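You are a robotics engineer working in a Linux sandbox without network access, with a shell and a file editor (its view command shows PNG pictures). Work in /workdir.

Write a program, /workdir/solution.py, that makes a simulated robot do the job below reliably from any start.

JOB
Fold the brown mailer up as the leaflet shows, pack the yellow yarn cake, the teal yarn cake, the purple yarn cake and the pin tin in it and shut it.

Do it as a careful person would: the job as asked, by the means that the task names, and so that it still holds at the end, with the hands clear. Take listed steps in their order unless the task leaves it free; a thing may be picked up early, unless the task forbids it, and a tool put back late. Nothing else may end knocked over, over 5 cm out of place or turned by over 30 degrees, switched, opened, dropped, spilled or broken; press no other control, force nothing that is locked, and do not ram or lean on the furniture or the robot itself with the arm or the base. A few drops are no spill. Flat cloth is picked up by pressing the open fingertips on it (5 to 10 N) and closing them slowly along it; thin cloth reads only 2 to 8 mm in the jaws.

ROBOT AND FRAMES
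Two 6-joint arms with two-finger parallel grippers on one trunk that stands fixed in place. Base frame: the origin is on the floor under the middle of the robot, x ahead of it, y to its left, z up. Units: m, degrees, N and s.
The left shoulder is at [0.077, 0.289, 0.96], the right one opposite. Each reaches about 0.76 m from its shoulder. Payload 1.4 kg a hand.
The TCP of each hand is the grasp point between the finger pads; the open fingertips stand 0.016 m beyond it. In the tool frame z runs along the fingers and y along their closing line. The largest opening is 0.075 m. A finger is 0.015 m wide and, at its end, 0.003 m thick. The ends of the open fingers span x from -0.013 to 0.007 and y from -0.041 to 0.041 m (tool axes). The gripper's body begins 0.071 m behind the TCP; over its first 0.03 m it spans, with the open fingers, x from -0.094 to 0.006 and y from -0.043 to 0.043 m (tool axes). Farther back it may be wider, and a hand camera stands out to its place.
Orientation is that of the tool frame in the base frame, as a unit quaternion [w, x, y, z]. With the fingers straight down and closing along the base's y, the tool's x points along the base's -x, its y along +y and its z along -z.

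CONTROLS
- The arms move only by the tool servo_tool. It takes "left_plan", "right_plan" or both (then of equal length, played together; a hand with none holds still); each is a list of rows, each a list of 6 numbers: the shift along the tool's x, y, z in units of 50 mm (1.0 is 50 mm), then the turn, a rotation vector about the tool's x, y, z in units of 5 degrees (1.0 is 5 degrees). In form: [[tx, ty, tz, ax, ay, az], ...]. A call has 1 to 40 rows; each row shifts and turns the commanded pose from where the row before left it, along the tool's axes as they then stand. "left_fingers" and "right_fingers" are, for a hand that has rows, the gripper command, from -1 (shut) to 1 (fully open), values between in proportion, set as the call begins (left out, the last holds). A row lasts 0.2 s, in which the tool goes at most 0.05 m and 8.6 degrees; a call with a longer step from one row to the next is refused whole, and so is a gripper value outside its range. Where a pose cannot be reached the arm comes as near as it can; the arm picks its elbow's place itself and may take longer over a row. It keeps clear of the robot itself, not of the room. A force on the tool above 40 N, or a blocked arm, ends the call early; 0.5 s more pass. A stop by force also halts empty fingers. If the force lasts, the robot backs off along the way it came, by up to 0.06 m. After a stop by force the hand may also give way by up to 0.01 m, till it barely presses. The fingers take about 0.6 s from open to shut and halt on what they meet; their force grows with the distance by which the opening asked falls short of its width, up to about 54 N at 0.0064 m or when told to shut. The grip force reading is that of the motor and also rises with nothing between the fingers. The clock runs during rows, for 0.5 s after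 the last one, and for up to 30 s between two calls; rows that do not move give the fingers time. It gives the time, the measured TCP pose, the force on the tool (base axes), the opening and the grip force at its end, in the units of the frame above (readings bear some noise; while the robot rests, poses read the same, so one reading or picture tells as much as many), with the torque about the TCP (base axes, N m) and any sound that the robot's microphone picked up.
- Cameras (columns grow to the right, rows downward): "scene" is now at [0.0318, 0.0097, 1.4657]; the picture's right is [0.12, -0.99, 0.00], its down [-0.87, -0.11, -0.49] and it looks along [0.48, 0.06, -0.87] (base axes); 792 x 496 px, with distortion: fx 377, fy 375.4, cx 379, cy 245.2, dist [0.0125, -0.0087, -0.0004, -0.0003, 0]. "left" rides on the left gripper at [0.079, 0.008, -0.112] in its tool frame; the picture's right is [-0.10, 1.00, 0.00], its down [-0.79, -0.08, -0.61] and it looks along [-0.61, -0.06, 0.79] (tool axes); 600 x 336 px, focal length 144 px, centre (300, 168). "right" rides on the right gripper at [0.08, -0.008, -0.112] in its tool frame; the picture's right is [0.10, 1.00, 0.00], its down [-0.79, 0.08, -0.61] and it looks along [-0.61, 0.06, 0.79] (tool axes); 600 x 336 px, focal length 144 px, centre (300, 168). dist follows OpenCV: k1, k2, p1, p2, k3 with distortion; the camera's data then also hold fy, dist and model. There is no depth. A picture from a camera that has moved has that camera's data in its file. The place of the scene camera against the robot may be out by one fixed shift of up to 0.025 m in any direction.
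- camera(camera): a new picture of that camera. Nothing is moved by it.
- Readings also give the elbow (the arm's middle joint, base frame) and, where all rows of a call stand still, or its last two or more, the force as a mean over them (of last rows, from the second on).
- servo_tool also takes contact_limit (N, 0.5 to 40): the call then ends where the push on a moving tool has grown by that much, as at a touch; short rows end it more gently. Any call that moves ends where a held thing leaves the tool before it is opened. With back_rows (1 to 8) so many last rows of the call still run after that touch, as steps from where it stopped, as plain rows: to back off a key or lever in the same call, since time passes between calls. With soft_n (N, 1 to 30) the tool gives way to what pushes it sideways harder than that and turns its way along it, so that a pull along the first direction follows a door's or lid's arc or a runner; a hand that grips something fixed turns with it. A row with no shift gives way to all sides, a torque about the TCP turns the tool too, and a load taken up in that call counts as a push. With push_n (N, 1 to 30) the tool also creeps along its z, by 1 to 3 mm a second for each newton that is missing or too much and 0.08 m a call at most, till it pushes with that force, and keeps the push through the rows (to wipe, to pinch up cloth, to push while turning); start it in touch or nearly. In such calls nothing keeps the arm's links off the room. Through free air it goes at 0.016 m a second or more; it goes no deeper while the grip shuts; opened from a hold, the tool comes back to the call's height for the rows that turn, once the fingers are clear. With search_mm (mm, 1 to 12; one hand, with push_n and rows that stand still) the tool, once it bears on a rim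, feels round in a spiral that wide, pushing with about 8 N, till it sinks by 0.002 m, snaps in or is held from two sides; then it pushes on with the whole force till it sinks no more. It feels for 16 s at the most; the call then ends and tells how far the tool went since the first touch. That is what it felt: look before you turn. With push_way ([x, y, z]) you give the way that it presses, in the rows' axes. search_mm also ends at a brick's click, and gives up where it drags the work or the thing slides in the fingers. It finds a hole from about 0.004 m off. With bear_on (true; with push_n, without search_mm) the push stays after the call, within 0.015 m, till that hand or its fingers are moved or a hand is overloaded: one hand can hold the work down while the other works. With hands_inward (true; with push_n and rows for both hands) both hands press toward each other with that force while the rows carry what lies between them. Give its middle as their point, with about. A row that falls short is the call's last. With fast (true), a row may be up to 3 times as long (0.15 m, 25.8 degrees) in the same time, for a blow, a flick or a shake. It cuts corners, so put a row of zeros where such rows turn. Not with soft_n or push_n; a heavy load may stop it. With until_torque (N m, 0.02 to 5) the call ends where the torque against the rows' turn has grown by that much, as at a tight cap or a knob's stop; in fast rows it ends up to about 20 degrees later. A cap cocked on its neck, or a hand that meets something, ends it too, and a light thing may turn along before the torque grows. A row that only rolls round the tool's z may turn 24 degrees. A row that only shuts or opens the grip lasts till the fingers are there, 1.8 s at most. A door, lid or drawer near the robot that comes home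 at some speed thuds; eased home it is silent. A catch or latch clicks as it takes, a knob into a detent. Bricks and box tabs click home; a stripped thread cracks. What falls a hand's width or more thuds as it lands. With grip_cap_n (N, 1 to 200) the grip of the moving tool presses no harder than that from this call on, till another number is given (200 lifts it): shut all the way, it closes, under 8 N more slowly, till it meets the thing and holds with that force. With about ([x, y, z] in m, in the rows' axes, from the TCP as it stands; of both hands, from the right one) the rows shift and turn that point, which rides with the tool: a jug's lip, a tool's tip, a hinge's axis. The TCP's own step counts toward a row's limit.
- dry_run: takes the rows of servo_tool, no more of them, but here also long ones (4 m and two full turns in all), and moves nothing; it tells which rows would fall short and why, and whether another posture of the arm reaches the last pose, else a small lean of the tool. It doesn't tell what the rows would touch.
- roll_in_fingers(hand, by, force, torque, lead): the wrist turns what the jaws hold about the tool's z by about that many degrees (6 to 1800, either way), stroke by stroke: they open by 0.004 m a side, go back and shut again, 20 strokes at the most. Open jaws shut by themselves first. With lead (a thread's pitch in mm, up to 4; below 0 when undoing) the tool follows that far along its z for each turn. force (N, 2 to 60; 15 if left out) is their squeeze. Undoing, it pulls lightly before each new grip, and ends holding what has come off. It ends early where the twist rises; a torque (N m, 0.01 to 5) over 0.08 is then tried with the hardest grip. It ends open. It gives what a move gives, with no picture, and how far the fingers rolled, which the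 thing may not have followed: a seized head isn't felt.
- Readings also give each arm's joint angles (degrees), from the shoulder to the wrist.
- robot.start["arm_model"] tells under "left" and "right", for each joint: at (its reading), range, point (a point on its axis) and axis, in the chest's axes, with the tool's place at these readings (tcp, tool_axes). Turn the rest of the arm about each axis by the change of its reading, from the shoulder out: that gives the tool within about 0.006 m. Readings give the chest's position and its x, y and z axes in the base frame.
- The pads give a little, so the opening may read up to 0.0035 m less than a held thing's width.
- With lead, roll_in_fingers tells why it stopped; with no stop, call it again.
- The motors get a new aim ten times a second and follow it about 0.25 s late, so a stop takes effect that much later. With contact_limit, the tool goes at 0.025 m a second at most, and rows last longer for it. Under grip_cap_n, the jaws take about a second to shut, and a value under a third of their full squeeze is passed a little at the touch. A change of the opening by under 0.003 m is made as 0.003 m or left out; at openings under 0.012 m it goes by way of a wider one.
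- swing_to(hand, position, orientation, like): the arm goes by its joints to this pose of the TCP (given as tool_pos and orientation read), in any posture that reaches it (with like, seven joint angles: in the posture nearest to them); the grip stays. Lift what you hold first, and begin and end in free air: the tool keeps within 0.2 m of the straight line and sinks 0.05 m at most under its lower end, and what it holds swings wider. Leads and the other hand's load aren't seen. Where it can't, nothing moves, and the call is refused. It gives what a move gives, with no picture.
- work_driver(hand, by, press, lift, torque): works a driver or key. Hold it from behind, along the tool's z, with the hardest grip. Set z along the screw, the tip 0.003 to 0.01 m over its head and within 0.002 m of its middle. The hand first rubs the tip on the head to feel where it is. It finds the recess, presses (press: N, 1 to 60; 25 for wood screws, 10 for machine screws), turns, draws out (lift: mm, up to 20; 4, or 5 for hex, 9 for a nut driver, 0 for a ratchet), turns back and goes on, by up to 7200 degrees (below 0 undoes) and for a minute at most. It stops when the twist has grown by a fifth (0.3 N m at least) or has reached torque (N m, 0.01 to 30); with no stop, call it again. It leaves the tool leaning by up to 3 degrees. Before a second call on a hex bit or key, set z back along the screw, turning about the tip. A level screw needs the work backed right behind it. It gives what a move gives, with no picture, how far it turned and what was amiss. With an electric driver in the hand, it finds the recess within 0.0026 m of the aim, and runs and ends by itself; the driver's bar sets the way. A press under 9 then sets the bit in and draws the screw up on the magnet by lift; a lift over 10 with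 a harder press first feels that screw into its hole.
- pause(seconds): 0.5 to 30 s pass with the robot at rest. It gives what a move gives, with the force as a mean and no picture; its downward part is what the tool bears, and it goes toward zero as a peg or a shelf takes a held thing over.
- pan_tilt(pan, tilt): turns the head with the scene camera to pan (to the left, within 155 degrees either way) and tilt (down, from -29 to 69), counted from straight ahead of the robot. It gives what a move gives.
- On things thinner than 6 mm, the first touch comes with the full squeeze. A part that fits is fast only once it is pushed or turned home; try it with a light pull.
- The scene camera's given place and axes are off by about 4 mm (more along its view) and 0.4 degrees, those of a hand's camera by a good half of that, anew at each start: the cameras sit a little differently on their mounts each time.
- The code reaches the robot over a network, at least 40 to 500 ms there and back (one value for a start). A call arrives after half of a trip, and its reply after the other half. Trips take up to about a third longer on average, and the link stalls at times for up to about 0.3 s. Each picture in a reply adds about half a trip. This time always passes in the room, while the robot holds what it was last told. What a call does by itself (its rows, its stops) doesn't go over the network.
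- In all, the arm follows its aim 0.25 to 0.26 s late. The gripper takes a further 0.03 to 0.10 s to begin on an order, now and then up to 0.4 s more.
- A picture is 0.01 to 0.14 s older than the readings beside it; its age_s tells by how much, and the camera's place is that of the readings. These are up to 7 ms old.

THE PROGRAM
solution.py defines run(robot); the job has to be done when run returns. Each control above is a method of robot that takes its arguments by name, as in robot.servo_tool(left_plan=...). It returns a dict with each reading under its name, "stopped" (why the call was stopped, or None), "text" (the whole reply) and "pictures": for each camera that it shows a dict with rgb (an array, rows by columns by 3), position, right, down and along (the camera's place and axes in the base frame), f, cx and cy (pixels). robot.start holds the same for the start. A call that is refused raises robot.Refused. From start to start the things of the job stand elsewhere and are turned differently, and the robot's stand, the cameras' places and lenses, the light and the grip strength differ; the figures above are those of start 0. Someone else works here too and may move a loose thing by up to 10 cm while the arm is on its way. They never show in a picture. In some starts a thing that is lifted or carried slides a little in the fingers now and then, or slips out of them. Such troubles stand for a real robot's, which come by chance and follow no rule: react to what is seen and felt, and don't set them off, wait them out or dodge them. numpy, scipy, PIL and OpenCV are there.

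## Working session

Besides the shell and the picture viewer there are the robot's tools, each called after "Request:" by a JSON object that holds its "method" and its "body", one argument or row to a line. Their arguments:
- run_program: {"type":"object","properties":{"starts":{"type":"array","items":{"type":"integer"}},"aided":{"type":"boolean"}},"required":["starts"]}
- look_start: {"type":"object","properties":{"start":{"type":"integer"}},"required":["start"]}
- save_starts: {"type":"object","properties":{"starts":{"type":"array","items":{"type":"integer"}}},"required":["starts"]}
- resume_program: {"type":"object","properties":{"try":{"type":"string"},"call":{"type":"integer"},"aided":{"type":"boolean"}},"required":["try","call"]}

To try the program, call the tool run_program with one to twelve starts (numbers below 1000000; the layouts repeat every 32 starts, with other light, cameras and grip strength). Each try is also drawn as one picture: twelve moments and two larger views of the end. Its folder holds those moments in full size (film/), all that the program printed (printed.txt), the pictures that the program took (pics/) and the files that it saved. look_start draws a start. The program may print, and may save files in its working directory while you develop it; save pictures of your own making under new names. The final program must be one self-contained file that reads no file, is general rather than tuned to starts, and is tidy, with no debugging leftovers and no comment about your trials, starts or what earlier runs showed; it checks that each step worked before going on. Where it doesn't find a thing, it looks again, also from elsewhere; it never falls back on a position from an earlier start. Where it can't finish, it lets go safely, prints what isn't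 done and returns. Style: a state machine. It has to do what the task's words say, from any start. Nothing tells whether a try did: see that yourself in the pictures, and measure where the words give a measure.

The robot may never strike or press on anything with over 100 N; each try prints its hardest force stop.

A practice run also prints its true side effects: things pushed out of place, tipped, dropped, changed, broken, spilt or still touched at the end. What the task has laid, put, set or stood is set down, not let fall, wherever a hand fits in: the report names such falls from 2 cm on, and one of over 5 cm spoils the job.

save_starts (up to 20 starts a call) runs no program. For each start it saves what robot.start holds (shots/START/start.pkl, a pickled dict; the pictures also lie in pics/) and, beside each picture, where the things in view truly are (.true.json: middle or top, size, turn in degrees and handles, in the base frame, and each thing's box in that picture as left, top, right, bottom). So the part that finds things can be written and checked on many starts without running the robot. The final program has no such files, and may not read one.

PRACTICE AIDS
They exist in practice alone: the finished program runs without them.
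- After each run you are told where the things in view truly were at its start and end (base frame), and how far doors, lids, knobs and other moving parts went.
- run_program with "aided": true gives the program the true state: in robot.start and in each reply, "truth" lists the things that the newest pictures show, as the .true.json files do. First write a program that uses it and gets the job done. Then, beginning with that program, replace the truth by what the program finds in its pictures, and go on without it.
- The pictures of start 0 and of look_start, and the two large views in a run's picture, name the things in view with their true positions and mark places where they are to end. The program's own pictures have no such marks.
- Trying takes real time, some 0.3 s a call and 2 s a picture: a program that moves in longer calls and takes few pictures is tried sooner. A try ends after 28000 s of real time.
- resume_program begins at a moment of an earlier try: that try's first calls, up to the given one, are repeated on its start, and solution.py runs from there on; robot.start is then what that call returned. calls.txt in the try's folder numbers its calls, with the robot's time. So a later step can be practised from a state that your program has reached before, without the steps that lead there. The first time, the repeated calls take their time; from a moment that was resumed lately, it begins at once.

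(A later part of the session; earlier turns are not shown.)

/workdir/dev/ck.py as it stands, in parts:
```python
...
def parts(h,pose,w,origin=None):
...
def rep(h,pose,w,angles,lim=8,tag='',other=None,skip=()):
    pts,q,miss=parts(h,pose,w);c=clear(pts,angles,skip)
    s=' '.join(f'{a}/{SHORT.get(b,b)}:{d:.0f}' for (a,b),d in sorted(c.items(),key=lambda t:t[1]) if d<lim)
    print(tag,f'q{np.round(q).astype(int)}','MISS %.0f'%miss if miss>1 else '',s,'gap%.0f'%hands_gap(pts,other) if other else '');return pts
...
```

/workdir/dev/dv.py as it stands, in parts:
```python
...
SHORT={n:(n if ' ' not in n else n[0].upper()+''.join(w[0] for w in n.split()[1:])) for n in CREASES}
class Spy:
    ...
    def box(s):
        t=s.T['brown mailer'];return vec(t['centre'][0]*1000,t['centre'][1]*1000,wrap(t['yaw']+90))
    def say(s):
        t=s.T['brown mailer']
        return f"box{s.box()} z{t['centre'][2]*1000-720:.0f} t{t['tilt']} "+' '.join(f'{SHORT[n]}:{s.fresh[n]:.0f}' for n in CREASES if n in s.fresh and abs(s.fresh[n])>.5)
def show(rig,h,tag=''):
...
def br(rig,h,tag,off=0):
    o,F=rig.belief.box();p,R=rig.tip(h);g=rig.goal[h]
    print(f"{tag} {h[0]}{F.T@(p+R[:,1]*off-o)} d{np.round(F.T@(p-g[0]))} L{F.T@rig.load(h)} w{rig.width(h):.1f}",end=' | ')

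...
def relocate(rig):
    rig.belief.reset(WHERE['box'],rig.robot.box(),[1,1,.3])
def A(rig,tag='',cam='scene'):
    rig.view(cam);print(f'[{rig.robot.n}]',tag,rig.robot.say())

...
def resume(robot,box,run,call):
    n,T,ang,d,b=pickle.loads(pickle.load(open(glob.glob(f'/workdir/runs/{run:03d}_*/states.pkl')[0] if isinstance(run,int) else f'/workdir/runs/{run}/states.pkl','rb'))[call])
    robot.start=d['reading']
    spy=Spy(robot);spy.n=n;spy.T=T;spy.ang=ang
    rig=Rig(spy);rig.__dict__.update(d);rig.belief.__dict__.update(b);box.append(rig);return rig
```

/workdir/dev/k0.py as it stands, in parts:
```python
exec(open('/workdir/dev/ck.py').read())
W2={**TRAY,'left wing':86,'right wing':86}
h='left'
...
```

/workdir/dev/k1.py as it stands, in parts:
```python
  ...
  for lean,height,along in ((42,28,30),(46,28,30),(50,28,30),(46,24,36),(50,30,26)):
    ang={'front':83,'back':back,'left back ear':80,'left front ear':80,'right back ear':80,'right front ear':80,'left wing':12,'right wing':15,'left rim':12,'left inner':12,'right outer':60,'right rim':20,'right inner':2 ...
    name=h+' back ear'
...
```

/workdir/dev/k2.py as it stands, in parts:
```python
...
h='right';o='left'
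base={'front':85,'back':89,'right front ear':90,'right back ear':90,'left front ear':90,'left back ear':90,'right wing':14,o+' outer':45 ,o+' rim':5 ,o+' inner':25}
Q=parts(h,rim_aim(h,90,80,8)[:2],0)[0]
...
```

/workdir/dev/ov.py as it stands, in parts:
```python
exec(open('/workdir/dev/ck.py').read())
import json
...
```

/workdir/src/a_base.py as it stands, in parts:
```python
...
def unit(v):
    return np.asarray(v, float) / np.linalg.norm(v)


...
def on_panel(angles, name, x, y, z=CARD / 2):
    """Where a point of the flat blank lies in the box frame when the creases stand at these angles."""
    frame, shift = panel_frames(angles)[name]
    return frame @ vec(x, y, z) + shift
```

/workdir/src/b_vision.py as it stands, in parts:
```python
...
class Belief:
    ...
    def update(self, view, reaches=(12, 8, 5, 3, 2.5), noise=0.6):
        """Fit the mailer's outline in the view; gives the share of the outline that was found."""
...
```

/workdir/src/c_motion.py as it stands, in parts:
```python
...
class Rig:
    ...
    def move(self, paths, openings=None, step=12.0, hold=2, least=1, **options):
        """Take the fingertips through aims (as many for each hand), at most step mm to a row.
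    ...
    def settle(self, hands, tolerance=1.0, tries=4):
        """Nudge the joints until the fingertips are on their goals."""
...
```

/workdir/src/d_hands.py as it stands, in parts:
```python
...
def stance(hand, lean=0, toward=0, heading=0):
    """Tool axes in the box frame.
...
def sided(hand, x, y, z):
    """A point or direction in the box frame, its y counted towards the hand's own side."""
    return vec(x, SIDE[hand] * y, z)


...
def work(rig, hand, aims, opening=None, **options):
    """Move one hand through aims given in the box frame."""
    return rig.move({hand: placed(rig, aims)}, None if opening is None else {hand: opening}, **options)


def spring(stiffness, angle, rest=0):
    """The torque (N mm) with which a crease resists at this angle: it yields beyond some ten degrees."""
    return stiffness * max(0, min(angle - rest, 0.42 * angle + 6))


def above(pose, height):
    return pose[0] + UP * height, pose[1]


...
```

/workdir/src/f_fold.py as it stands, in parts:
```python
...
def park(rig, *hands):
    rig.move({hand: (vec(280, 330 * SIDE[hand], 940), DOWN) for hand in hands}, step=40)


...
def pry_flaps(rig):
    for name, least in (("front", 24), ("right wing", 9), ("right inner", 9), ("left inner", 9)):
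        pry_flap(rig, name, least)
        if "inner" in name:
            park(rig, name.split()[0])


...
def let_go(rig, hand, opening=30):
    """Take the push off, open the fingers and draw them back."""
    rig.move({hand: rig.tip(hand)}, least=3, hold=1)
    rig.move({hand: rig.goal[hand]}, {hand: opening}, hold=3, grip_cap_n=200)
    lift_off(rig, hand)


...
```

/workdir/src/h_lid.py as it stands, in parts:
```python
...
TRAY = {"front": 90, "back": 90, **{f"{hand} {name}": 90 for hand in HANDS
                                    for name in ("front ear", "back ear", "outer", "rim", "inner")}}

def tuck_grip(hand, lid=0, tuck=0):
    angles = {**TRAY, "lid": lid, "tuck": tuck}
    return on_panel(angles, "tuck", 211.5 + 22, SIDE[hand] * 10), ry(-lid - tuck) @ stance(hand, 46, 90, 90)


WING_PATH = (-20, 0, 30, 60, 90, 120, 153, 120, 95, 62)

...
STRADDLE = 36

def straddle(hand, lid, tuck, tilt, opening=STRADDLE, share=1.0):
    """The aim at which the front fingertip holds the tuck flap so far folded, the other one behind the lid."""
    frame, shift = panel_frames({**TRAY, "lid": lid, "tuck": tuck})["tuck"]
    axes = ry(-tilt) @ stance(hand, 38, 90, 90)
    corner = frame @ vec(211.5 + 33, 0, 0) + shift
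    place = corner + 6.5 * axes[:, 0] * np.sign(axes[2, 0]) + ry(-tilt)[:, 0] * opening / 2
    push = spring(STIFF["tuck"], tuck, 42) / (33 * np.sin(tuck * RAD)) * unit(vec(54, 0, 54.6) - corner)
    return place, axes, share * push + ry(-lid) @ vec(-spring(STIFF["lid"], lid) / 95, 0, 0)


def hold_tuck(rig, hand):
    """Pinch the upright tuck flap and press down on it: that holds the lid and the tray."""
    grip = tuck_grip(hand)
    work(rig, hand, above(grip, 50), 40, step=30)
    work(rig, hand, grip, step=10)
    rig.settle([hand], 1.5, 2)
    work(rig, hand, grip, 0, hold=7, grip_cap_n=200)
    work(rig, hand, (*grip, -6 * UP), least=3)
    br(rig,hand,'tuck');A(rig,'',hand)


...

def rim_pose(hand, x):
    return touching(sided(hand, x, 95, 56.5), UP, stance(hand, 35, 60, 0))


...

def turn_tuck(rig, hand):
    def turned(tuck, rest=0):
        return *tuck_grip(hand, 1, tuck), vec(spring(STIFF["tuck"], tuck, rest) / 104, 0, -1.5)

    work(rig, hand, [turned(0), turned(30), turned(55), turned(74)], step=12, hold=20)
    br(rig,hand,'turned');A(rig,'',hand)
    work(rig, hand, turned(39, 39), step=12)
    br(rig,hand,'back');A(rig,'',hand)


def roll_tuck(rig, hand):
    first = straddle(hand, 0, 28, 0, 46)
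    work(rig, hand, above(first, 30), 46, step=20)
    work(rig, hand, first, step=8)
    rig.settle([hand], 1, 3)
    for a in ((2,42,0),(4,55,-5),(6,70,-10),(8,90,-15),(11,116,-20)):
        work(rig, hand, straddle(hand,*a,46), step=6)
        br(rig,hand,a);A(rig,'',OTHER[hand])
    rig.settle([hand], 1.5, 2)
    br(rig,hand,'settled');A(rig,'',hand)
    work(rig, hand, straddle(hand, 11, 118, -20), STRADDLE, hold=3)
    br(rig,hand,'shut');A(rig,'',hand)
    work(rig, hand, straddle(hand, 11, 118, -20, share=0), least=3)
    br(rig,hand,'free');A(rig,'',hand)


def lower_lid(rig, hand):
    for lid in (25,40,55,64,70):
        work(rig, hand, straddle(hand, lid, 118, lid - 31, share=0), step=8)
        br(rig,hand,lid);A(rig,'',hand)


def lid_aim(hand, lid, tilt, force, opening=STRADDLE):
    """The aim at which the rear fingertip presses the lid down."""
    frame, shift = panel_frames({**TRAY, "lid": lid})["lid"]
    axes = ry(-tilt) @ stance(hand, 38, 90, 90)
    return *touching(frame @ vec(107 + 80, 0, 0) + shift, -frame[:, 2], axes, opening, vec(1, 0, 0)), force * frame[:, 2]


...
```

```bash
cd /workdir; head -12 runs/083_start12/printed.txt | cut -c1-220; python3 dev/mont.py 83 2 0.8 right:0:3 left:0:3
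```

```text
rim r[ -46.4 -103.3   51.8] d[-4. -8. -8.] L[-0.3  0.6 -9.4] w0.0 | [516]  box[397. -16.   5.] z2 t0 front:90 back:90 lid:1 tuck:-1 Lr:78 Lw:94 Ro:90 Rr:81 Ri:98 Rw:88
turned l[ 29.5   8.3 161.7] d[-1. -2. -3.] L[ 0.5  0.6 -1.4] w2.1 | [518]  box[412. -19.   4.] z1 t0 front:90 lid:9 tuck:65 Lr:78 Lw:94 Ro:90 Rr:81 Ri:98 Rfe:90 Rw:88
back l[ 43.1  10.6 174.7] d[ 5.  1. -1.] L[-3.9  2.5  1.6] w2.1 | [520]  box[411. -15.   6.] z1 t0 front:90 back:91 lid:5 tuck:35 Lr:78 Lw:94 Ro:90 Rr:81 Ri:98 Rw:88
[524]  box[411. -15.   6.] z1 t0 front:90 back:91 lid:1 tuck:35 Lr:78 Lw:94 Ro:90 Rr:81 Ri:98 Rw:88
(2, 42, 0) l[ 52.9  -6.1 187.1] d[ 1. -1. -1.] L[-0.4  0.2 -0.2] w46.2 | [531]  box[411. -16.   6.] z1 t0 front:90 back:91 lid:4 tuck:35 Lr:78 Lw:94 Ro:90 Rr:81 Ri:98 Rw:88
(4, 55, -5) l[ 51.4  -6.  178.5] d[ 9. -1. -1.] L[-1.1  0.4 -0.7] w46.2 | [533]  box[411. -16.   6.] z1 t0 front:90 back:91 lid:6 tuck:36 Lr:78 Lw:94 Ro:90 Rr:81 Ri:98 Rw:88
(6, 70, -10) l[ 46.4  -2.  162.4] d[12.  3. -5.] L[-1.1  0.  -0.6] w46.2 | [535]  box[398. -16.   7.] z1 t0 front:90 back:91 lid:7 tuck:37 Lr:78 Lw:94 Ro:90 Rr:81 Ri:98 Rw:88
(8, 90, -15) l[ 44.4  -3.7 153.4] d[15.  1.  1.] L[-0.7 -0.2 -3.4] w46.2 | [537]  box[392. -18.   6.] z1 t0 front:90 back:91 lid:8 tuck:36 Lr:78 Lw:94 Ro:90 Rr:81 Ri:98 Rw:88
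(11, 116, -20) l[ 41.4  -4.8 149. ] d[12.  0. 15.] L[ 0.9 -2.2 -9.3] w46.5 | [539]  box[392. -18.   6.] z1 t0 front:90 back:91 lid:9 tuck:36 Lr:78 Lw:94 Ro:90 Rr:81 Ri:98 Rw:88
settled l[ 38.3   2.  125.3] d[ 9.  7. -9.] L[ 0.1 -0.8 -0.4] w46.2 | [542]  box[361. -19.   6.] z1 t0 front:90 back:91 lid:8 tuck:35 Lr:78 Lw:94 Ro:90 Rr:81 Ri:98 Rw:88
shut l[ 34.6   0.6 113.7] d[  9.   6. -21.] L[0.1 1.2 0.6] w36.4 | [544]  box[361. -19.   6.] z1 t0 front:90 back:91 lid:8 tuck:35 Lr:78 Lw:94 Ro:90 Rr:81 Ri:98 Rw:88
free l[ 25.5  -5.6 131.4] d[-0. -0. -4.] L[-0.5  0.5  1. ] w36.4 | [546]  box[361. -19.   6.] z1 t0 front:90 back:91 lid:8 tuck:35 Lr:78 Lw:94 Ro:90 Rr:81 Ri:98 Rw:88
/workdir/runs/083_start12 (960, 804) 6
```

View /workdir/dev/m.png

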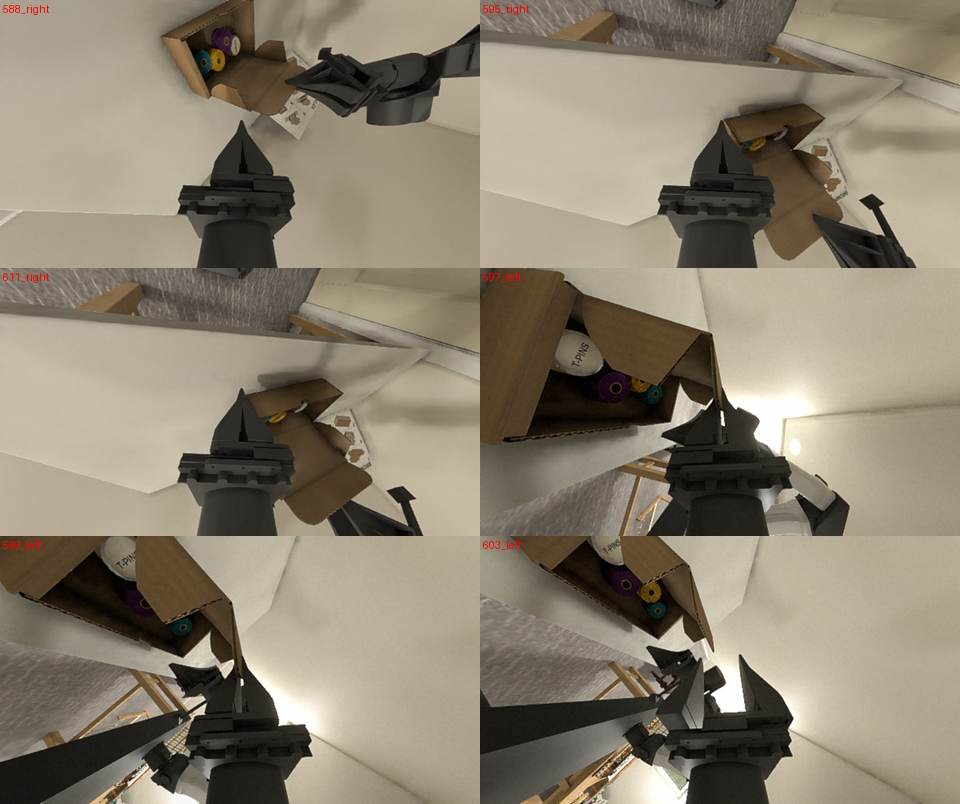

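```bash
cd /workdir; cat > /tmp/a.py <<'E'
exec(open('/workdir/dev/ck.py').read())
W={**TRAY,'left wing':90,'right wing':90}
for ORIGIN in (vec(388,-18,720),vec(410,-40,720)):
 for x,z,lean in((-16,37,48),(-14,40,56),(-10,40,60)):
  g=sided('right',x,94.8,z),stance('right',lean)
  print(x,z,lean);rep('right',g,34,{**W,'lid':0,'tuck':0},6,'open')
  for lid,t in((10,70),(14,80),(20,118)):
    o=rep('right',g,10,{**W,'lid':lid,'tuck':t},30,f' {lid}',skip=('right outer','right inner','right rim','right front ear','floor','front','right back ear'))
  rep('left',tuck_grip('left',1,74),3,{**W,'tuck':74},0,f' turn',o)
E
python3 /tmp/a.py
```

```text
-16 37 48
open q[ 42  25 145 -30 120  31]   
 10 q[ 42  25 145 -30 120  31]  body/tuck:5 cam/plate:8 fing/Rw:9 fing/tuck:12 body/Rw:18 
 14 q[ 42  25 145 -30 120  31]  body/tuck:0 fing/tuck:1 fing/Rw:6 cam/plate:8 body/Rw:17 
 20 q[ 42  25 145 -30 120  31]  fing/Rw:2 fing/tuck:3 cam/plate:8 body/Rw:16 body/tuck:18 fing/lid:22 body/lid:22 tip/Rw:25 
 turn q[ 45  32 148 -80  88 -79]   gap32
-14 40 56
open q[ 45  28 150 -45 126  29]  fing/front:4 
 10 q[ 45  28 150 -45 126  29]  cam/plate:8 body/tuck:12 fing/tuck:14 fing/Rw:20 cam/table:25 body/Rw:29 
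 14 q[ 45  28 150 -45 126  29]  fing/tuck:2 body/tuck:4 cam/plate:8 fing/Rw:16 cam/table:25 body/Rw:28 tip/Rw:29 
 20 q[ 45  28 150 -45 126  29]  cam/plate:8 fing/Rw:11 fing/tuck:13 tip/Rw:24 cam/table:25 body/Rw:26 body/tuck:27 
 turn q[ 45  32 148 -80  88 -79]   gap44
-10 40 60
open q[ 46  32 152 -54 128  27]  fing/front:3 
 10 q[ 46  32 152 -54 128  27]  cam/plate:12 cam/table:14 body/tuck:16 fing/tuck:17 wrist/plate:20 fing/Rw:22 tip/Rw:30 
 14 q[ 46  32 152 -54 128  27]  fing/tuck:6 body/tuck:8 cam/plate:12 cam/table:14 fing/Rw:19 wrist/plate:20 tip/Rw:27 body/Rw:30 
 20 q[ 46  32 152 -54 128  27]  fing/Rw:12 cam/plate:12 cam/table:14 fing/tuck:15 wrist/plate:20 tip/Rw:23 body/Rw:27 body/tuck:28 
 turn q[ 45  32 148 -80  88 -79]   gap47
-16 37 48
open q[ 36  25 145 -33 116  26]   
 10 q[ 36  25 145 -33 116  26]  body/tuck:5 fing/Rw:9 fing/tuck:12 body/Rw:18 
 14 q[ 36  25 145 -33 116  26]  body/tuck:0 fing/tuck:1 fing/Rw:6 body/Rw:17 
 20 q[ 36  25 145 -33 116  26]  fing/Rw:2 fing/tuck:3 body/Rw:16 body/tuck:18 fing/lid:22 body/lid:22 tip/Rw:25 
 turn q[ 45  34 140 -75  88 -79]   gap35
-14 40 56
open q[ 38  29 150 -49 121  24]  fing/front:4 
 10 q[ 38  29 150 -49 121  24]  body/tuck:12 fing/tuck:14 fing/Rw:20 cam/table:25 body/Rw:29 
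 14 q[ 38  29 150 -49 121  24]  fing/tuck:2 body/tuck:4 fing/Rw:16 cam/table:25 body/Rw:28 tip/Rw:29 
 20 q[ 38  29 150 -49 121  24]  fing/Rw:11 fing/tuck:13 tip/Rw:24 cam/table:25 body/Rw:26 body/tuck:27 
 turn q[ 45  34 140 -75  88 -79]   gap46
-10 40 60
open q[ 39  33 152 -58 123  22]  fing/front:3 
 10 q[ 39  33 152 -58 123  22]  cam/table:14 body/tuck:16 fing/tuck:17 fing/Rw:22 wrist/plate:29 tip/Rw:30 
 14 q[ 39  33 152 -58 123  22]  fing/tuck:6 body/tuck:8 cam/table:14 fing/Rw:19 tip/Rw:27 wrist/plate:29 body/Rw:30 
 20 q[ 39  33 152 -58 123  22]  fing/Rw:12 cam/table:14 fing/tuck:15 tip/Rw:23 body/Rw:27 body/tuck:28 wrist/plate:29 
 turn q[ 45  34 140 -75  88 -79]   gap47
```

```bash
cd /workdir; cat > /tmp/a.py <<'E'
exec(open('/workdir/dev/ck.py').read())
W={**TRAY,'left wing':90,'right wing':90}
for ORIGIN in (vec(390,-10,720),vec(405,-35,720)):
 g=sided('right',-14,94.8,40),stance('right',56)
 o=parts('right',g,10)[0]
 for lean,y in((55,10),(62,10),(68,0),(62,30),(72,-15)):
  for t in (0,90,105,120):
    pose=on_panel({**W,'lid':1,'tuck':t},'tuck',233.5,y),ry(-1-t)@stance('left',lean,90,90)
    rep('left',pose,3,{**W,'lid':1,'tuck':t},10,f'{lean} {y} t{t}',o,skip=('tuck',))
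E
python3 /tmp/a.py
```

```text
55 10 t0 q[ 25  28  97  24  42 -51]   gap91
55 10 t90 q[ 38  35 149 -84  73 -93] MISS 8  gap54
55 10 t105 q[  36   38  149  -84   68 -106] MISS 15 body/Lw:8 gap61
55 10 t120 q[  33   40  147  -84   62 -114] MISS 21 body/front:0 body/Lw:0 body/Lr:4 body/Li:6 body/Lo:6 body/Lfe:8 gap61
62 10 t0 q[ 23  27 102  14  36 -49]   gap92
62 10 t90 q[ 33  37 148 -84  60 -95] MISS 7  gap67
62 10 t105 q[  31   40  147  -84   54 -110] MISS 13 body/Lw:1 gap67
62 10 t120 q[  29   42  145  -84   51 -114] MISS 19 body/front:0 body/Lw:0 body/Lr:6 body/Li:6 body/Lo:8 gap70
68 0 t0 q[ 23  28 107   1  31 -43]   gap86
68 0 t90 q[ 31  39 145 -84  52 -96] MISS 6 body/Lw:6 gap61
68 0 t105 q[  29   42  143  -84   47 -112] MISS 11 body/Lw:0 gap61
68 0 t120 q[  28   44  141  -84   44 -114] MISS 17 body/front:0 body/Lw:0 body/Li:9 body/Lr:10 gap64
62 30 t0 q[ 20  26 103  17  34 -52]   gap105
62 30 t90 q[ 30  35 151 -84  56 -97] MISS 7 fing/Lw:1 body/Lw:9 gap86
62 30 t105 q[  27   39  149  -84   50 -112] MISS 13 fing/Lw:0 body/Lw:3 gap86
62 30 t120 q[  25   41  147  -84   46 -114] MISS 20 fing/Lw:0 body/front:0 body/Lo:0 body/Lr:0 body/Lw:0 body/Lfe:0 body/Li:0 gap88
72 -15 t0 q[ 23  29 109 -10  30 -36]   gap78
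72 -15 t90 q[ 31  41 142 -84  48 -96] MISS 5 body/Lw:4 gap49
72 -15 t105 q[  30   45  140  -84   44 -112] MISS 9 body/Lw:2 gap49
72 -15 t120 q[  29   47  138  -84   41 -114] MISS 15 body/front:0 body/Lw:1 body/lid:7 gap53
55 10 t0 q[ 27  33  89  24  44 -49]   gap91
55 10 t90 q[ 40  40 143 -84  75 -92] MISS 6  gap57
55 10 t105 q[  39   42  142  -84   71 -105] MISS 13 body/Lw:8 gap61
55 10 t120 q[  36   44  141  -84   65 -114] MISS 20 body/front:0 body/Lw:0 body/Lr:4 body/Li:6 body/Lo:6 body/Lfe:8 gap61
62 10 t0 q[ 25  32  96  13  37 -46]   gap92
62 10 t90 q[ 36  40 142 -84  63 -94] MISS 6  gap67
62 10 t105 q[  34   43  141  -84   58 -108] MISS 11 body/Lw:1 gap67
62 10 t120 q[  32   46  139  -84   54 -114] MISS 17 body/front:0 body/Lw:0 body/Lr:6 body/Li:6 body/Lo:8 gap70
68 0 t0 q[ 25  32 101   1  33 -40]   gap86
68 0 t90 q[ 34  43 139 -84  55 -95] MISS 5 body/Lw:6 gap61
68 0 t105 q[  32   46  137  -84   51 -110] MISS 9 body/Lw:0 gap61
68 0 t120 q[  31   48  135  -84   47 -114] MISS 15 body/front:0 body/Lw:0 body/Li:9 body/Lr:10 gap64
62 30 t0 q[ 23  30  98  16  36 -49]   gap105
62 30 t90 q[ 33  39 145 -84  59 -95] MISS 6 fing/Lw:1 body/Lw:9 gap86
62 30 t105 q[  30   42  143  -84   54 -110] MISS 12 fing/Lw:0 body/Lw:3 gap86
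62 30 t120 q[  29   44  141  -84   50 -114] MISS 18 fing/Lw:0 body/front:0 body/Lo:0 body/Lr:0 body/Lw:0 body/Lfe:0 body/Li:0 gap88
72 -15 t0 q[ 26  34 103 -10  31 -33]   gap78
72 -15 t90 q[ 34  45 136 -84  51 -95] MISS 4 body/Lw:4 gap49
72 -15 t105 q[  33   48  134  -84   48 -110] MISS 8 body/Lw:2 gap49
72 -15 t120 q[  31   50  131  -84   44 -114] MISS 13 body/front:0 body/Lw:1 body/lid:7 gap53
```

```bash
cd /workdir; python3 - <<'E'
s=open('src/h_lid.py').read()
a=s.index('def rim_pose');b=s.index('def turn_tuck')
s=s[:a]+'''def hold_side(rig, hand):
    """Pinch a finished side wall near the front and press it on the table."""
    grip = sided(hand, -13, 94.8, 40), stance(hand, 57)
    work(rig, hand, [(grip[0] + vec(-35, 0, 60), grip[1]), (grip[0] + vec(-10, 0, 30), grip[1])], 30, step=30)
    work(rig, hand, grip, step=10)
    rig.settle([hand], 1.5, 2)
    work(rig, hand, grip, 0, hold=7, grip_cap_n=15)
    work(rig, hand, (*grip, -7 * UP), least=3)
    br(rig,hand,'side');A(rig,'',hand)


'''+s[b:]
s=s.replace("((2,42,0),(4,55,-5),(6,70,-10),(8,90,-15),(11,116,-20))","((7,43,0),(8,55,-5),(7,70,-10),(6,90,-15),(9,116,-20))").replace("straddle(hand, 11, 118, -20","straddle(hand, 9, 118, -20")
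s=s.replace("turned(74)], step=12, hold=20","turned(77)], step=12, hold=35")
s=s.replace("""        work(rig, hand, straddle(hand, lid, 118, lid - 31, share=0), step=8)""","""        work(rig, hand, (*straddle(hand, lid, 118, lid - 31)[:2], -1.3 * UP), step=8)""")
open('src/h_lid.py','w').write(s)
E
cat > solution.py <<'E'
exec(open('/workdir/dev/dv.py').read())
@dev
def run(robot,box):
    rig=resume(robot,box,82,509);relocate(rig)
    hold_side(rig,'right')
    turn_tuck(rig,'left');let_go(rig,'left',46);A(rig,'','left');relocate(rig)
    roll_tuck(rig,'left')
    let_go(rig,'right');park(rig,'right')
    lower_lid(rig,'left')
E
```

```text
(no output)
```

Request:
{"method": "resume_program", "body": {
  "try": "082_start12",
  "call": 509,
  "aided": true
}}

```text
start 12: the program ran to its end; ended at 1210 s after 49 calls; force stops 0; side effects: yarn box flap is still touched; picture: runs/084_start12/film.png
truly, at the start (base frame, m): brown mailer middle [0.384, -0.015, 0.721], turned -78.0 degrees; yellow yarn cake middle [0.503, -0.303, 0.734], turned 29.0 degrees; brown mailer inside top [0.388, -0.015, 0.723], turned -78.0 degrees; teal yarn cake middle [0.309, -0.266, 0.734], turned -35.0 degrees; purple yarn cake middle [0.41, 0.251, 0.734], turned -152.0 degrees; pin tin middle [0.492, 0.182, 0.73], turned 15.0 degrees; brown mailer right front ear middle [0.33, -0.147, 0.721], turned to -0.0 degrees (shut 90.0, open 0.0); brown mailer right wall top middle [0.415, -0.167, 0.721], turned to 0.0 degrees (shut 90.0, open 0.0); brown mailer right inner wall middle [0.421, -0.196, 0.721], turned to 0.0 degrees (shut 90.0, open 0.0); brown mailer right outer wall middle [0.409, -0.138, 0.721], turned to -0.0 degrees (shut 90.0, open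 0.0); brown mailer right back ear middle [0.485, -0.116, 0.721], turned to 0.0 degrees (shut 90.0, open 0.0); brown mailer front wall middle [0.305, -0.031, 0.721], turned to 0.0 degrees (shut 90.0, open 0.0); brown mailer back wall middle [0.463, 0.001, 0.721], turned to -0.0 degrees (shut 90.0, open 0.0); brown mailer right lid wing middle [0.562, -0.087, 0.721], turned to 0.0 degrees (shut 90.0, open 0.0); brown mailer lid middle [0.54, 0.016, 0.721], turned to -0.0 degrees (shut 90.0, open 0.0); brown mailer left front ear middle [0.283, 0.085, 0.721], turned to -0.0 degrees (shut 90.0, open 0.0)
truly, at the end (base frame, m): brown mailer middle [0.414, -0.016, 0.721], turned -84.0 degrees; purple yarn cake middle [0.406, 0.004, 0.737], turned -166.0 degrees; brown mailer tuck flap middle [0.347, -0.023, 0.767], turned to 49.8 degrees (shut 90.0, open 0.0); brown mailer front wall middle [0.36, -0.022, 0.748], turned to 89.7 degrees (shut 90.0, open 0.0); brown mailer lid middle [0.415, -0.016, 0.779], turned to 83.6 degrees (shut 90.0, open 0.0); brown mailer left lid wing middle [0.403, 0.069, 0.76], turned to 94.4 degrees (shut 90.0, open 0.0); brown mailer left front ear middle [0.374, 0.075, 0.747], turned to 89.5 degrees (shut 90.0, open 0.0); brown mailer left wall top middle [0.404, 0.078, 0.775], turned to 77.6 degrees (shut 90.0, open 0.0); brown mailer left inner wall middle [0.404, 0.075, 0.75], turned to 101.4 degrees (shut 90.0, open 0.0); brown mailer right lid wing middle [0.421, -0.103, 0.76], turned to 88.6 degrees (shut 90.0, open 0.0); brown mailer left outer wall middle [0.404, 0.082, 0.748], turned to 89.6 degrees (shut 90.0, open 0.0); brown mailer right wall top middle [0.424, -0.111, 0.775], turned to 79.9 degrees (shut 90.0, open 0.0);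 brown mailer back wall middle [0.467, -0.011, 0.748], turned to 91.4 degrees (shut 90.0, open 0.0); brown mailer right inner wall middle [0.424, -0.107, 0.75], turned to 99.2 degrees (shut 90.0, open 0.0); brown mailer right outer wall middle [0.425, -0.114, 0.748], turned to 89.6 degrees (shut 90.0, open 0.0)
truly, parts that move: brown mailer right front ear turns from 90 (shut) to 0 (open) degrees: -0 at the start, -0 to 89.9 on the way, 89.5 at the end; brown mailer right wall top turns from 90 (shut) to 0 (open) degrees: 0 at the start, 0 to 81.3 on the way, 79.9 at the end; brown mailer right inner wall turns from 90 (shut) to 0 (open) degrees: 0 at the start, 0 to 99.2 on the way, 99.2 at the end; brown mailer right outer wall turns from 90 (shut) to 0 (open) degrees: -0 at the start, -0 to 90.4 on the way, 89.6 at the end; brown mailer right back ear turns from 90 (shut) to 0 (open) degrees: 0 at the start, 0 to 89.7 on the way, 89.5 at the end; brown mailer front wall turns from 90 (shut) to 0 (open) degrees: 0 at the start, 0 to 89.7 on the way, 89.7 at the end; brown mailer back wall turns from 90 (shut) to 0 (open) degrees: -0 at the start, -0 to 91.5 on the way, 91.4 at the end; brown mailer right lid wing turns from 90 (shut) to 0 (open) degrees: 0 at the start, 0 to 88.6 on the way, 88.6 at the end
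2.1  11.1 175.1] d[ 4.  1. -1.] L[-3.9  2.7  1.2] w2.1 | [519]  box[398. -16.   5.] z2 t0 front:90 tuck:41 Lw:94 Ro:90 Rr:81 Ri:99 Rfe:90 Rbe:90 Rw:88
[523]  box[397. -16.   5.] z1 t0 front:90 back:90 tuck:41 Lw:94 Ro:90 Rr:81 Ri:99 Rfe:90 Rw:88
(7, 43, 0) l[ 41.7  -6.3 184.6] d[ 2. -1. -0.] L[-0.7  0.6  0.3] w46.2 | [529]  box[397. -16.   5.] z1 t0 front:90 back:91 lid:6 tuck:45 Lw:94 Ro:90 Rr:81 Ri:99 Rfe:90 Rw:88
(8, 55, -5) l[ 42.9  -4.3 174.4] d[ 9.  1. -2.] L[-1.3  0.5 -0.7] w46.2 | [531]  box[397. -16.   5.] z1 t0 front:90 back:91 lid:8 tuck:45 Lw:94 Ro:90 Rr:81 Ri:99 Rfe:90 Rw:88
(7, 70, -10) l[ 45.8  -5.6 165.9] d[13. -1. -1.] L[-1.2  0.5 -1.4] w46.2 | [533]  box[397. -16.   5.] z1 t0 front:90 back:92 lid:10 tuck:46 Lw:94 Ro:90 Rr:81 Ri:99 Rfe:90 Rw:88
(6, 90, -15) l[ 41.7  -5.6 158.5] d[ 8. -1.  4.] L[ 0.4 -0.8 -5.5] w46.5 | [535]  box[397. -16.   5.] z1 t0 front:90 back:92 lid:11 tuck:57 Lw:94 Ro:90 Rr:81 Ri:99 Rfe:90 Rw:88
(9, 116, -20) l[ 35.7  -5.3 148.9] d[ 3. -0. 13.] L[  1.9  -2.5 -10. ] w46.5 | [537]  box[397. -16.   5.] z1 t0 front:90 back:91 lid:14 tuck:69 Lw:94 Ro:90 Rr:81 Ri:99 Rfe:90 Rw:88
settled l[ 34.8  -6.2 147.7] d[ 2. -1. 12.] L[  1.7  -6.5 -20.8] w46.9 | [540]  box[397. -16.   5.] z1 t0 front:90 back:91 lid:14 tuck:69 Lw:94 Ro:90 Rr:81 Ri:99 Rfe:90 Rw:88
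shut l[ 32.2  -5.4 151.7] d[ 4. -0. 15.] L[  1.9  -2.6 -10.3] w36.0 | [542]  box[397. -16.   5.] z1 t0 front:90 back:91 lid:14 tuck:71 Lw:94 Ro:90 Rr:81 Ri:99 Rfe:90 Rw:88
free l[ 27.4  -6.3 153.8] d[-1. -1. 17.] L[-0.1 -2.  -5.1] w36.0 | [544]  box[397. -16.   5.] z1 t0 front:90 back:92 lid:16 tuck:61 Lw:94 Ro:90 Rr:81 Ri:99 Rfe:90 Rw:88
25 l[ -4.3  -8.5 130.2] d[-11.  -3.   4.] L[ 1.8 -0.  -3.3] w36.0 | [550]  box[404. -18.   7.] z1 t0 front:90 back:91 lid:42 tuck:52 Lr:78 Li:101 Lw:94 Rr:80 Ri:99 Rw:88
40 l[-19.3  -8.4 109.5] d[-10.  -3.  -2.] L[ 1.5  0.6 -1.5] w35.7 | [552]  box[408. -18.   6.] z1 t0 front:90 back:91 lid:57 tuck:52 Lo:90 Lr:78 Li:101 Lw:94 Rr:80 Rw:88
55 l[-29.7  -8.   88.8] d[-7. -3. -4.] L[-0.3  2.3  1.6] w35.7 | [554]  box[410. -17.   6.] z1 t0 front:90 lid:71 tuck:51 Lr:78 Li:101 Lfe:90 Lw:94 Rr:80 Rfe:90 Rw:88
64 l[-35.4  -5.8  72.1] d[-8. -1. -8.] L[-0.4  2.   1. ] w35.7 | [556]  box[412. -17.   6.] z1 t0 front:90 lid:79 tuck:50 Lr:78 Li:101 Lfe:90 Lw:94 Rr:80 Rfe:90 Rw:88
70 l[-37.   -4.6  62.5] d[-7.  1. -9.] L[-0.4  1.6  0.9] w35.7 | [558]  box[414. -16.   6.] z1 t0 front:90 lid:84 tuck:50 Lo:90 Lr:78 Li:101 Lfe:90 Lw:94 Rfe:90 Rw:89
END call 558
```

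```bash
cd /workdir; head -6 runs/084_start12/printed.txt | cut -c1-200
```

```text
side r[-13.8 -94.3  38.4] d[-1.  0. -2.] L[-1.5 -0.2 -5.6] w8.8 | [514]  box[397. -16.   5.] z1 t0 front:90 back:90 lid:1 tuck:-1 Lw:94 Ro:90 Rr:81 Ri:99 Rfe:90 Rw:88
turned l[ 31.3  12.2 162.6] d[ 1.  2. -1.] L[ 0.4  0.1 -1.8] w2.1 | [517]  box[398. -16.   5.] z2 t0 front:90 back:89 lid:2 tuck:76 Lw:94 Ro:90 Rr:81 Ri:99 Rfe:90 Rw:88
back l[ 42.1  11.1 175.1] d[ 4.  1. -1.] L[-3.9  2.7  1.2] w2.1 | [519]  box[398. -16.   5.] z2 t0 front:90 tuck:41 Lw:94 Ro:90 Rr:81 Ri:99 Rfe:90 Rbe:90 Rw:88
[523]  box[397. -16.   5.] z1 t0 front:90 back:90 tuck:41 Lw:94 Ro:90 Rr:81 Ri:99 Rfe:90 Rw:88
(7, 43, 0) l[ 41.7  -6.3 184.6] d[ 2. -1. -0.] L[-0.7  0.6  0.3] w46.2 | [529]  box[397. -16.   5.] z1 t0 front:90 back:91 lid:6 tuck:45 Lw:94 Ro:90 Rr:81 Ri:99 Rfe:90 Rw:88
(8, 55, -5) l[ 42.9  -4.3 174.4] d[ 9.  1. -2.] L[-1.3  0.5 -0.7] w46.2 | [531]  box[397. -16.   5.] z1 t0 front:90 back:91 lid:8 tuck:45 Lw:94 Ro:90 Rr:81 Ri:99 Rfe:90 Rw:88
```

```bash
cd /workdir; python3 - <<'E'
s=open('src/h_lid.py').read()
a=s.index('def straddle');b=s.index('def hold_tuck')
s=s[:a]+'''def tuck_aim(hand, lid, tuck, tilt, opening, finger, rest):
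    """The aim at which the front (-1) or rear (1) fingertip holds the tuck flap, pushing towards the lid's hinge."""
    corner = on_panel({**TRAY, "lid": lid, "tuck": tuck}, "tuck", 211.5 + 33, 0, 0)
    axes = ry(-tilt) @ stance(hand, 38, 90, 90)
    place = corner + 6.5 * axes[:, 0] * np.sign(axes[2, 0]) - ry(-tilt)[:, 0] * finger * opening / 2
    push = spring(STIFF["tuck"], tuck, rest) / (33 * np.sin(tuck * RAD)) * unit(vec(54, 0, 54.6) - corner)
    return place, axes, push + ry(-lid) @ vec(-spring(STIFF["lid"], lid) / 100, 0, 0)


'''+s[b:]
a=s.index('def roll_tuck');b=s.index('def lid_aim')
s=s[:a]+'''def crease_tuck(rig, hand):
    first = tuck_aim(hand, 0, 30, 15, STRADDLE, 1, 41)
    work(rig, hand, above(first, 30), STRADDLE, step=20)
    work(rig, hand, first, step=8)
    rig.settle([hand], 1, 3)
    for a in ((8,44,12),(10,55,10),(9,70,8),(7,90,8),(6,110,10),(6,125,12)):
        work(rig, hand, tuck_aim(hand,*a,STRADDLE,1,41), step=6)
        br(rig,hand,a);A(rig,'',hand)
    rig.robot.pause(seconds=4)
    work(rig, hand, [tuck_aim(hand, 5, tuck, 8, STRADDLE, 1, 72) for tuck in (100, 72, 50)], step=8)
    br(rig,hand,'up');A(rig,'',hand)


def roll_tuck(rig, hand):
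    first = tuck_aim(hand, 2, 60, -12, 46, -1, 72)
    work(rig, hand, above(first, 12), 46, step=12)
    work(rig, hand, first, step=8)
    rig.settle([hand], 1, 3)
    for a in ((6,75,-14),(7,95,-17),(9,116,-20)):
        work(rig, hand, tuck_aim(hand,*a,46,-1,72), step=6)
        br(rig,hand,a);A(rig,'',hand)
    last = tuck_aim(hand, 9, 118, -20, STRADDLE, -1, 72)
    work(rig, hand, last, STRADDLE, hold=3)
    br(rig,hand,'shut');A(rig,'',hand)
    work(rig, hand, (*last[:2], -UP), least=3)
    br(rig,hand,'free');A(rig,'',hand)


def lower_lid(rig, hand):
    for lid in (25,40,55,64,70):
        work(rig, hand, (*tuck_aim(hand, lid, 118, lid - 31, STRADDLE, -1, 72)[:2], -1.3 * UP), step=8)
        br(rig,hand,lid);A(rig,'',hand)


'''+s[b:]
open('src/h_lid.py','w').write(s)
E
cat > solution.py <<'E'
exec(open('/workdir/dev/dv.py').read())
@dev
def run(robot,box):
    rig=resume(robot,box,84,523);relocate(rig)
    crease_tuck(rig,'left')
    roll_tuck(rig,'left')
    let_go(rig,'right');park(rig,'right')
    lower_lid(rig,'left')
E
python3 - <<'E'
s=open('/workdir/dev/dv.py').read()
s=s.replace("""        return f"box{s.box()} z{t['centre'][2]*1000-720:.0f} t{t['tilt']} "+' '.join(f'{SHORT[n]}:{s.fresh[n]:.0f}' for n in CREASES if n in s.fresh and abs(s.fresh[n])>.5)""",
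"""        said=s.__dict__.setdefault('said',{});new=[n for n in CREASES if n in s.fresh and abs(s.fresh[n]-said.get(n,0))>.9];said.update({n:s.fresh[n] for n in new})
        return f"box{s.box()}"+(f" t{t['tilt']} " if t['tilt'] else ' ')+' '.join(f'{SHORT[n]}:{s.fresh[n]:.0f}' for n in new)""")
open('/workdir/dev/dv.py','w').write(s)
E
```

```text
(no output)
```

Request:
{"method": "resume_program", "body": {
  "try": "084_start12",
  "call": 523,
  "aided": true
}}

```text
start 12: the program ran to its end; ended at 1234 s after 50 calls; force stops 0; side effects: yarn box lid is still touched; yarn box flap is still touched; picture: runs/085_start12/film.png
truly, at the start (base frame, m): brown mailer middle [0.384, -0.015, 0.721], turned -78.0 degrees; yellow yarn cake middle [0.503, -0.303, 0.734], turned 29.0 degrees; brown mailer inside top [0.388, -0.015, 0.723], turned -78.0 degrees; teal yarn cake middle [0.309, -0.266, 0.734], turned -35.0 degrees; purple yarn cake middle [0.41, 0.251, 0.734], turned -152.0 degrees; pin tin middle [0.492, 0.182, 0.73], turned 15.0 degrees; brown mailer right front ear middle [0.33, -0.147, 0.721], turned to -0.0 degrees (shut 90.0, open 0.0); brown mailer right wall top middle [0.415, -0.167, 0.721], turned to 0.0 degrees (shut 90.0, open 0.0); brown mailer right inner wall middle [0.421, -0.196, 0.721], turned to 0.0 degrees (shut 90.0, open 0.0); brown mailer right outer wall middle [0.409, -0.138, 0.721], turned to -0.0 degrees (shut 90.0, open 0.0); brown mailer right back ear middle [0.485, -0.116, 0.721], turned to 0.0 degrees (shut 90.0, open 0.0); brown mailer front wall middle [0.305, -0.031, 0.721], turned to 0.0 degrees (shut 90.0, open 0.0); brown mailer back wall middle [0.463, 0.001, 0.721], turned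 to -0.0 degrees (shut 90.0, open 0.0); brown mailer right lid wing middle [0.562, -0.087, 0.721], turned to 0.0 degrees (shut 90.0, open 0.0); brown mailer lid middle [0.54, 0.016, 0.721], turned to -0.0 degrees (shut 90.0, open 0.0); brown mailer left front ear middle [0.283, 0.085, 0.721], turned to -0.0 degrees (shut 90.0, open 0.0)
truly, at the end (base frame, m): brown mailer middle [0.356, -0.036, 0.722], turned -73.0 degrees; yellow yarn cake middle [0.39, -0.046, 0.737], turned 72.0 degrees; brown mailer inside top [0.36, -0.035, 0.723], turned -73.0 degrees; teal yarn cake middle [0.383, -0.097, 0.737], turned 10.0 degrees; purple yarn cake middle [0.343, -0.021, 0.737], turned -145.0 degrees; pin tin middle [0.351, 0.024, 0.733], turned 16.0 degrees; brown mailer lid middle [0.4, -0.023, 0.826], turned to 9.8 degrees (shut 90.0, open 0.0); brown mailer tuck flap middle [0.37, -0.032, 0.869], turned to 100.9 degrees (shut 90.0, open 0.0); brown mailer right lid wing middle [0.406, -0.112, 0.824], turned to 87.9 degrees (shut 90.0, open 0.0); brown mailer left lid wing middle [0.357, 0.054, 0.824], turned to 94.4 degrees (shut 90.0, open 0.0); brown mailer back wall middle [0.408, -0.02, 0.748], turned to 89.9 degrees (shut 90.0, open 0.0); brown mailer right wall top middle [0.383, -0.127, 0.775], turned to 80.0 degrees (shut 90.0, open 0.0); brown mailer left wall top middle [0.329, 0.055, 0.775], turned to 77.6 degrees (shut 90.0, open 0.0); brown mailer front wall middle [0.304, -0.051, 0.748], turned to 89.7 degrees (shut 90.0, open 0.0); brown mailer right inner wall middle [0.382, -0.123, 0.75], turned to 99.1 degrees (shut 90.0, open 0.0); brown mailer left inner wall middle [0.33, 0.052, 0.75], turned to 101.4 degrees (shut 90.0, open 0.0)
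truly, parts that move: brown mailer right front ear turns from 90 (shut) to 0 (open) degrees: -0 at the start, -0 to -0 on the way, -0 at the end; brown mailer right wall top turns from 90 (shut) to 0 (open) degrees: 0 at the start, 0 to 81.4 on the way, 80 at the end; brown mailer right inner wall turns from 90 (shut) to 0 (open) degrees: 0 at the start, 0 to 99.2 on the way, 99.1 at the end; brown mailer right outer wall turns from 90 (shut) to 0 (open) degrees: -0 at the start, -0 to 90.5 on the way, 89.6 at the end; brown mailer right back ear turns from 90 (shut) to 0 (open) degrees: 0 at the start, 0 to 0 on the way, 0 at the end; brown mailer front wall turns from 90 (shut) to 0 (open) degrees: 0 at the start, 0 to 89.7 on the way, 89.7 at the end; brown mailer back wall turns from 90 (shut) to 0 (open) degrees: -0 at the start, -0 to 91.5 on the way, 89.9 at the end; brown mailer right lid wing turns from 90 (shut) to 0 (open) degrees: 0 at the start, 0 to 88.1 on the way, 87.9 at the end
(8, 44, 12) l[  0.9  -6.5 179.1] d[ 5. -1. -1.] L[-1.8  1.   1.5] w36.4 | [530]  box[397. -16.   5.] front:90 back:91 lid:6 tuck:43 Lr:78 Lw:94 Ro:90 Rr:81 Ri:99 Rw:88
(10, 55, 10) l[ -6.3  -6.9 174.7] d[ 6. -2.  1.] L[-1.4  0.7 -0.4] w36.4 | [532]  box[397. -16.   5.] lid:7 tuck:50
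(9, 70, 8) l[ -2.6  -4.4 166.2] d[10.  1. -1.] L[-1.4  0.6 -0.7] w36.4 | [534]  box[397. -16.   5.] lid:9 tuck:54
(7, 90, 8) l[  3.8  -3.7 157.9] d[14.  1.  1.] L[-0.4 -0.4 -3.5] w36.4 | [536]  box[397. -16.   5.] lid:12 tuck:49
(6, 110, 10) l[ 13.   -5.5 152.5] d[19. -0.  6.] L[-0.5 -0.6 -4.5] w36.4 | [538]  box[397. -16.   5.] lid:11 tuck:44
(6, 125, 12) l[ 24.3  -6.2 152.4] d[26. -1. 14.] L[ 0.1 -1.8 -7.4] w36.4 | [540]  box[397. -16.   5.] lid:4
up l[  5.4  -8.  182.7] d[ 5. -3.  2.] L[-1.   0.9  0.9] w36.4 | [543]  box[397. -16.   5.] lid:2
(6, 75, -14) l[ 34.9  -4.8 158.3] d[ 1.  0. -5.] L[-0.6  0.5  1.4] w46.2 | [550]  box[397. -16.   5.] back:90 lid:1 tuck:40
(7, 95, -17) l[ 37.   -2.4 142.8] d[ 5.  3. -7.] L[-0.3  0.3  0.4] w46.5 | [552]  box[397. -16.   5.] lid:-0
(9, 116, -20) l[ 45.2  -1.3 126.2] d[ 12.   4. -10.] L[-0.1 -0.3 -1.9] w46.5 | [554]  box[397. -16.   5.] lid:-5 tuck:38
shut l[ 38.7  -1.9 131.5] d[10.  3. -5.] L[-0.3  0.5 -1. ] w37.4 | [556]  box[396. -16.   6.] lid:-0 tuck:19
free l[ 37.6  -3.  133.3] d[ 9.  2. -3.] L[-1.6  0.7  2.1] w37.4 | [558]  box[396. -16.   6.] tuck:17
   ![560] stopped in row 4 (left hand): the held thing left the tool; the commanded pose is now the measured one ['stopped in row 4 (left hand): the held thing left the tool; the commanded pose is now the measured one']
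25 l[ 11.5  -4.1 124. ] d[ 4.  1. -2.] L[-0.8  0.2 -0.5] w37.4 | [565]  box[354. -31.  16.] t5 lid:-3 tuck:44 Lo:90 Li:101 Rr:80
40 l[  4.4 -11.1 124.5] d[14. -6. 13.] L[-1.7  0.5 -2.4] w37.8 | [567]  box[353. -31.  15.] t1 lid:-1 tuck:56
55 l[  4.2 -14.2 121.4] d[27. -9. 29.] L[-2.9 -0.5 -4.8] w38.8 | [569]  box[353. -31.  15.] lid:2 tuck:79
64 l[ 11.1 -16.4 120.2] d[ 38. -11.  40.] L[-6.6  0.8 -5.4] w39.9 | [571]  box[354. -33.  16.] t1 lid:3 tuck:97 Lbe:90
70 l[  3.2 -21.4 119.3] d[ 33. -16.  48.] L[ -0.2  -3.2 -11.8] w40.6 | [573]  box[356. -36.  17.] lid:10 tuck:101
END call 573
```

```bash
cd /workdir; python3 - <<'E'
s=open('src/h_lid.py').read()
a=s.index('def tuck_grip');b=s.index('WING_PATH')
s=s[:a]+s[b:]
a=s.index('def tuck_aim');b=s.index('def hold_tuck')
s=s[:a]+'''def tuck_aim(hand, lid, tuck, tilt, opening, finger, rest, radius=33, lean=38):
    """The aim at which the front (-1) or rear (1) fingertip holds the tuck flap, pushing towards the lid's hinge."""
    corner = on_panel({**TRAY, "lid": lid, "tuck": tuck}, "tuck", 211.5 + radius, 0, 0)
    axes = ry(-tilt) @ stance(hand, lean, 90, 90)
    place = corner + 6.5 * axes[:, 0] * np.sign(axes[2, 0]) - ry(-tilt)[:, 0] * finger * opening / 2
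    push = spring(STIFF["tuck"], tuck, rest) / (radius * np.sin(max(tuck, 40) * RAD)) * unit(vec(54, 0, 54.6) - corner)
    return place + sided(hand, 0, 10, 0), axes, push + ry(-lid) @ vec(-spring(STIFF["lid"], lid) / 100, 0, 0)


def tuck_pinch(hand, lid, tuck, opening=CARD):
    return tuck_aim(hand, lid, tuck, min(lid + tuck, 76), opening, 1, 0, 24, 46)


'''+s[b:]
s=s.replace("grip = tuck_grip(hand)","grip = tuck_pinch(hand, 0, 0)[:2]")
a=s.index('def turn_tuck');b=s.index('def roll_tuck')
s=s[:a]+'''def crease_tuck(rig, hand):
    """Turn the pinched flap as far as the wrist goes, then ease the pinch and press on with the upper finger."""
    work(rig, hand, [(*tuck_pinch(hand, 1, tuck)[:2], vec(spring(STIFF["tuck"], tuck) / 104, 0, -2)) for tuck in (0, 30, 55, 75)],
         step=12)
    br(rig,hand,'turned');A(rig,'',hand)
    for tuck, opening in ((78, 3), (82, 8), (87, 14), (93, 21), (100, 28)):
        work(rig, hand, tuck_pinch(hand, 3, tuck, opening), opening if opening > CARD else 0, least=2, hold=1)
        br(rig,hand,tuck);A(rig,'',hand)
    work(rig, hand, [tuck_pinch(hand, 3, tuck, 28) for tuck in (115, 132)], step=6, hold=20)
    br(rig,hand,'creased');A(rig,'',hand)
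    work(rig, hand, [tuck_aim(hand, 3, tuck, 76, 28, 1, 75, 24, 46) for tuck in (110, 90, 70, 55)], step=8)
    br(rig,hand,'up');A(rig,'',hand)
    place, axes = rig.goal[hand]
    rig.move({hand: [(place - axes[:, 2] * 50, axes), (place - axes[:, 2] * 50 + UP * 45, axes)]}, step=15)
    A(rig,'',hand)


'''+s[b:]
open('src/h_lid.py','w').write(s)
E
cat > solution.py <<'E'
exec(open('/workdir/dev/dv.py').read())
@dev
def run(robot,box):
    rig=resume(robot,box,84,514);relocate(rig)
    h='left'
    g=tuck_pinch(h,0,0)[:2]
    rig.move({h:rig.tip(h)},least=3);work(rig,h,g,20,least=3);rig.settle([h],1,3);work(rig,h,g,0,hold=5)
    crease_tuck(rig,'left')
    roll_tuck(rig,'left')
    let_go(rig,'right');park(rig,'right')
    lower_lid(rig,'left')
E
```

```text
(no output)
```

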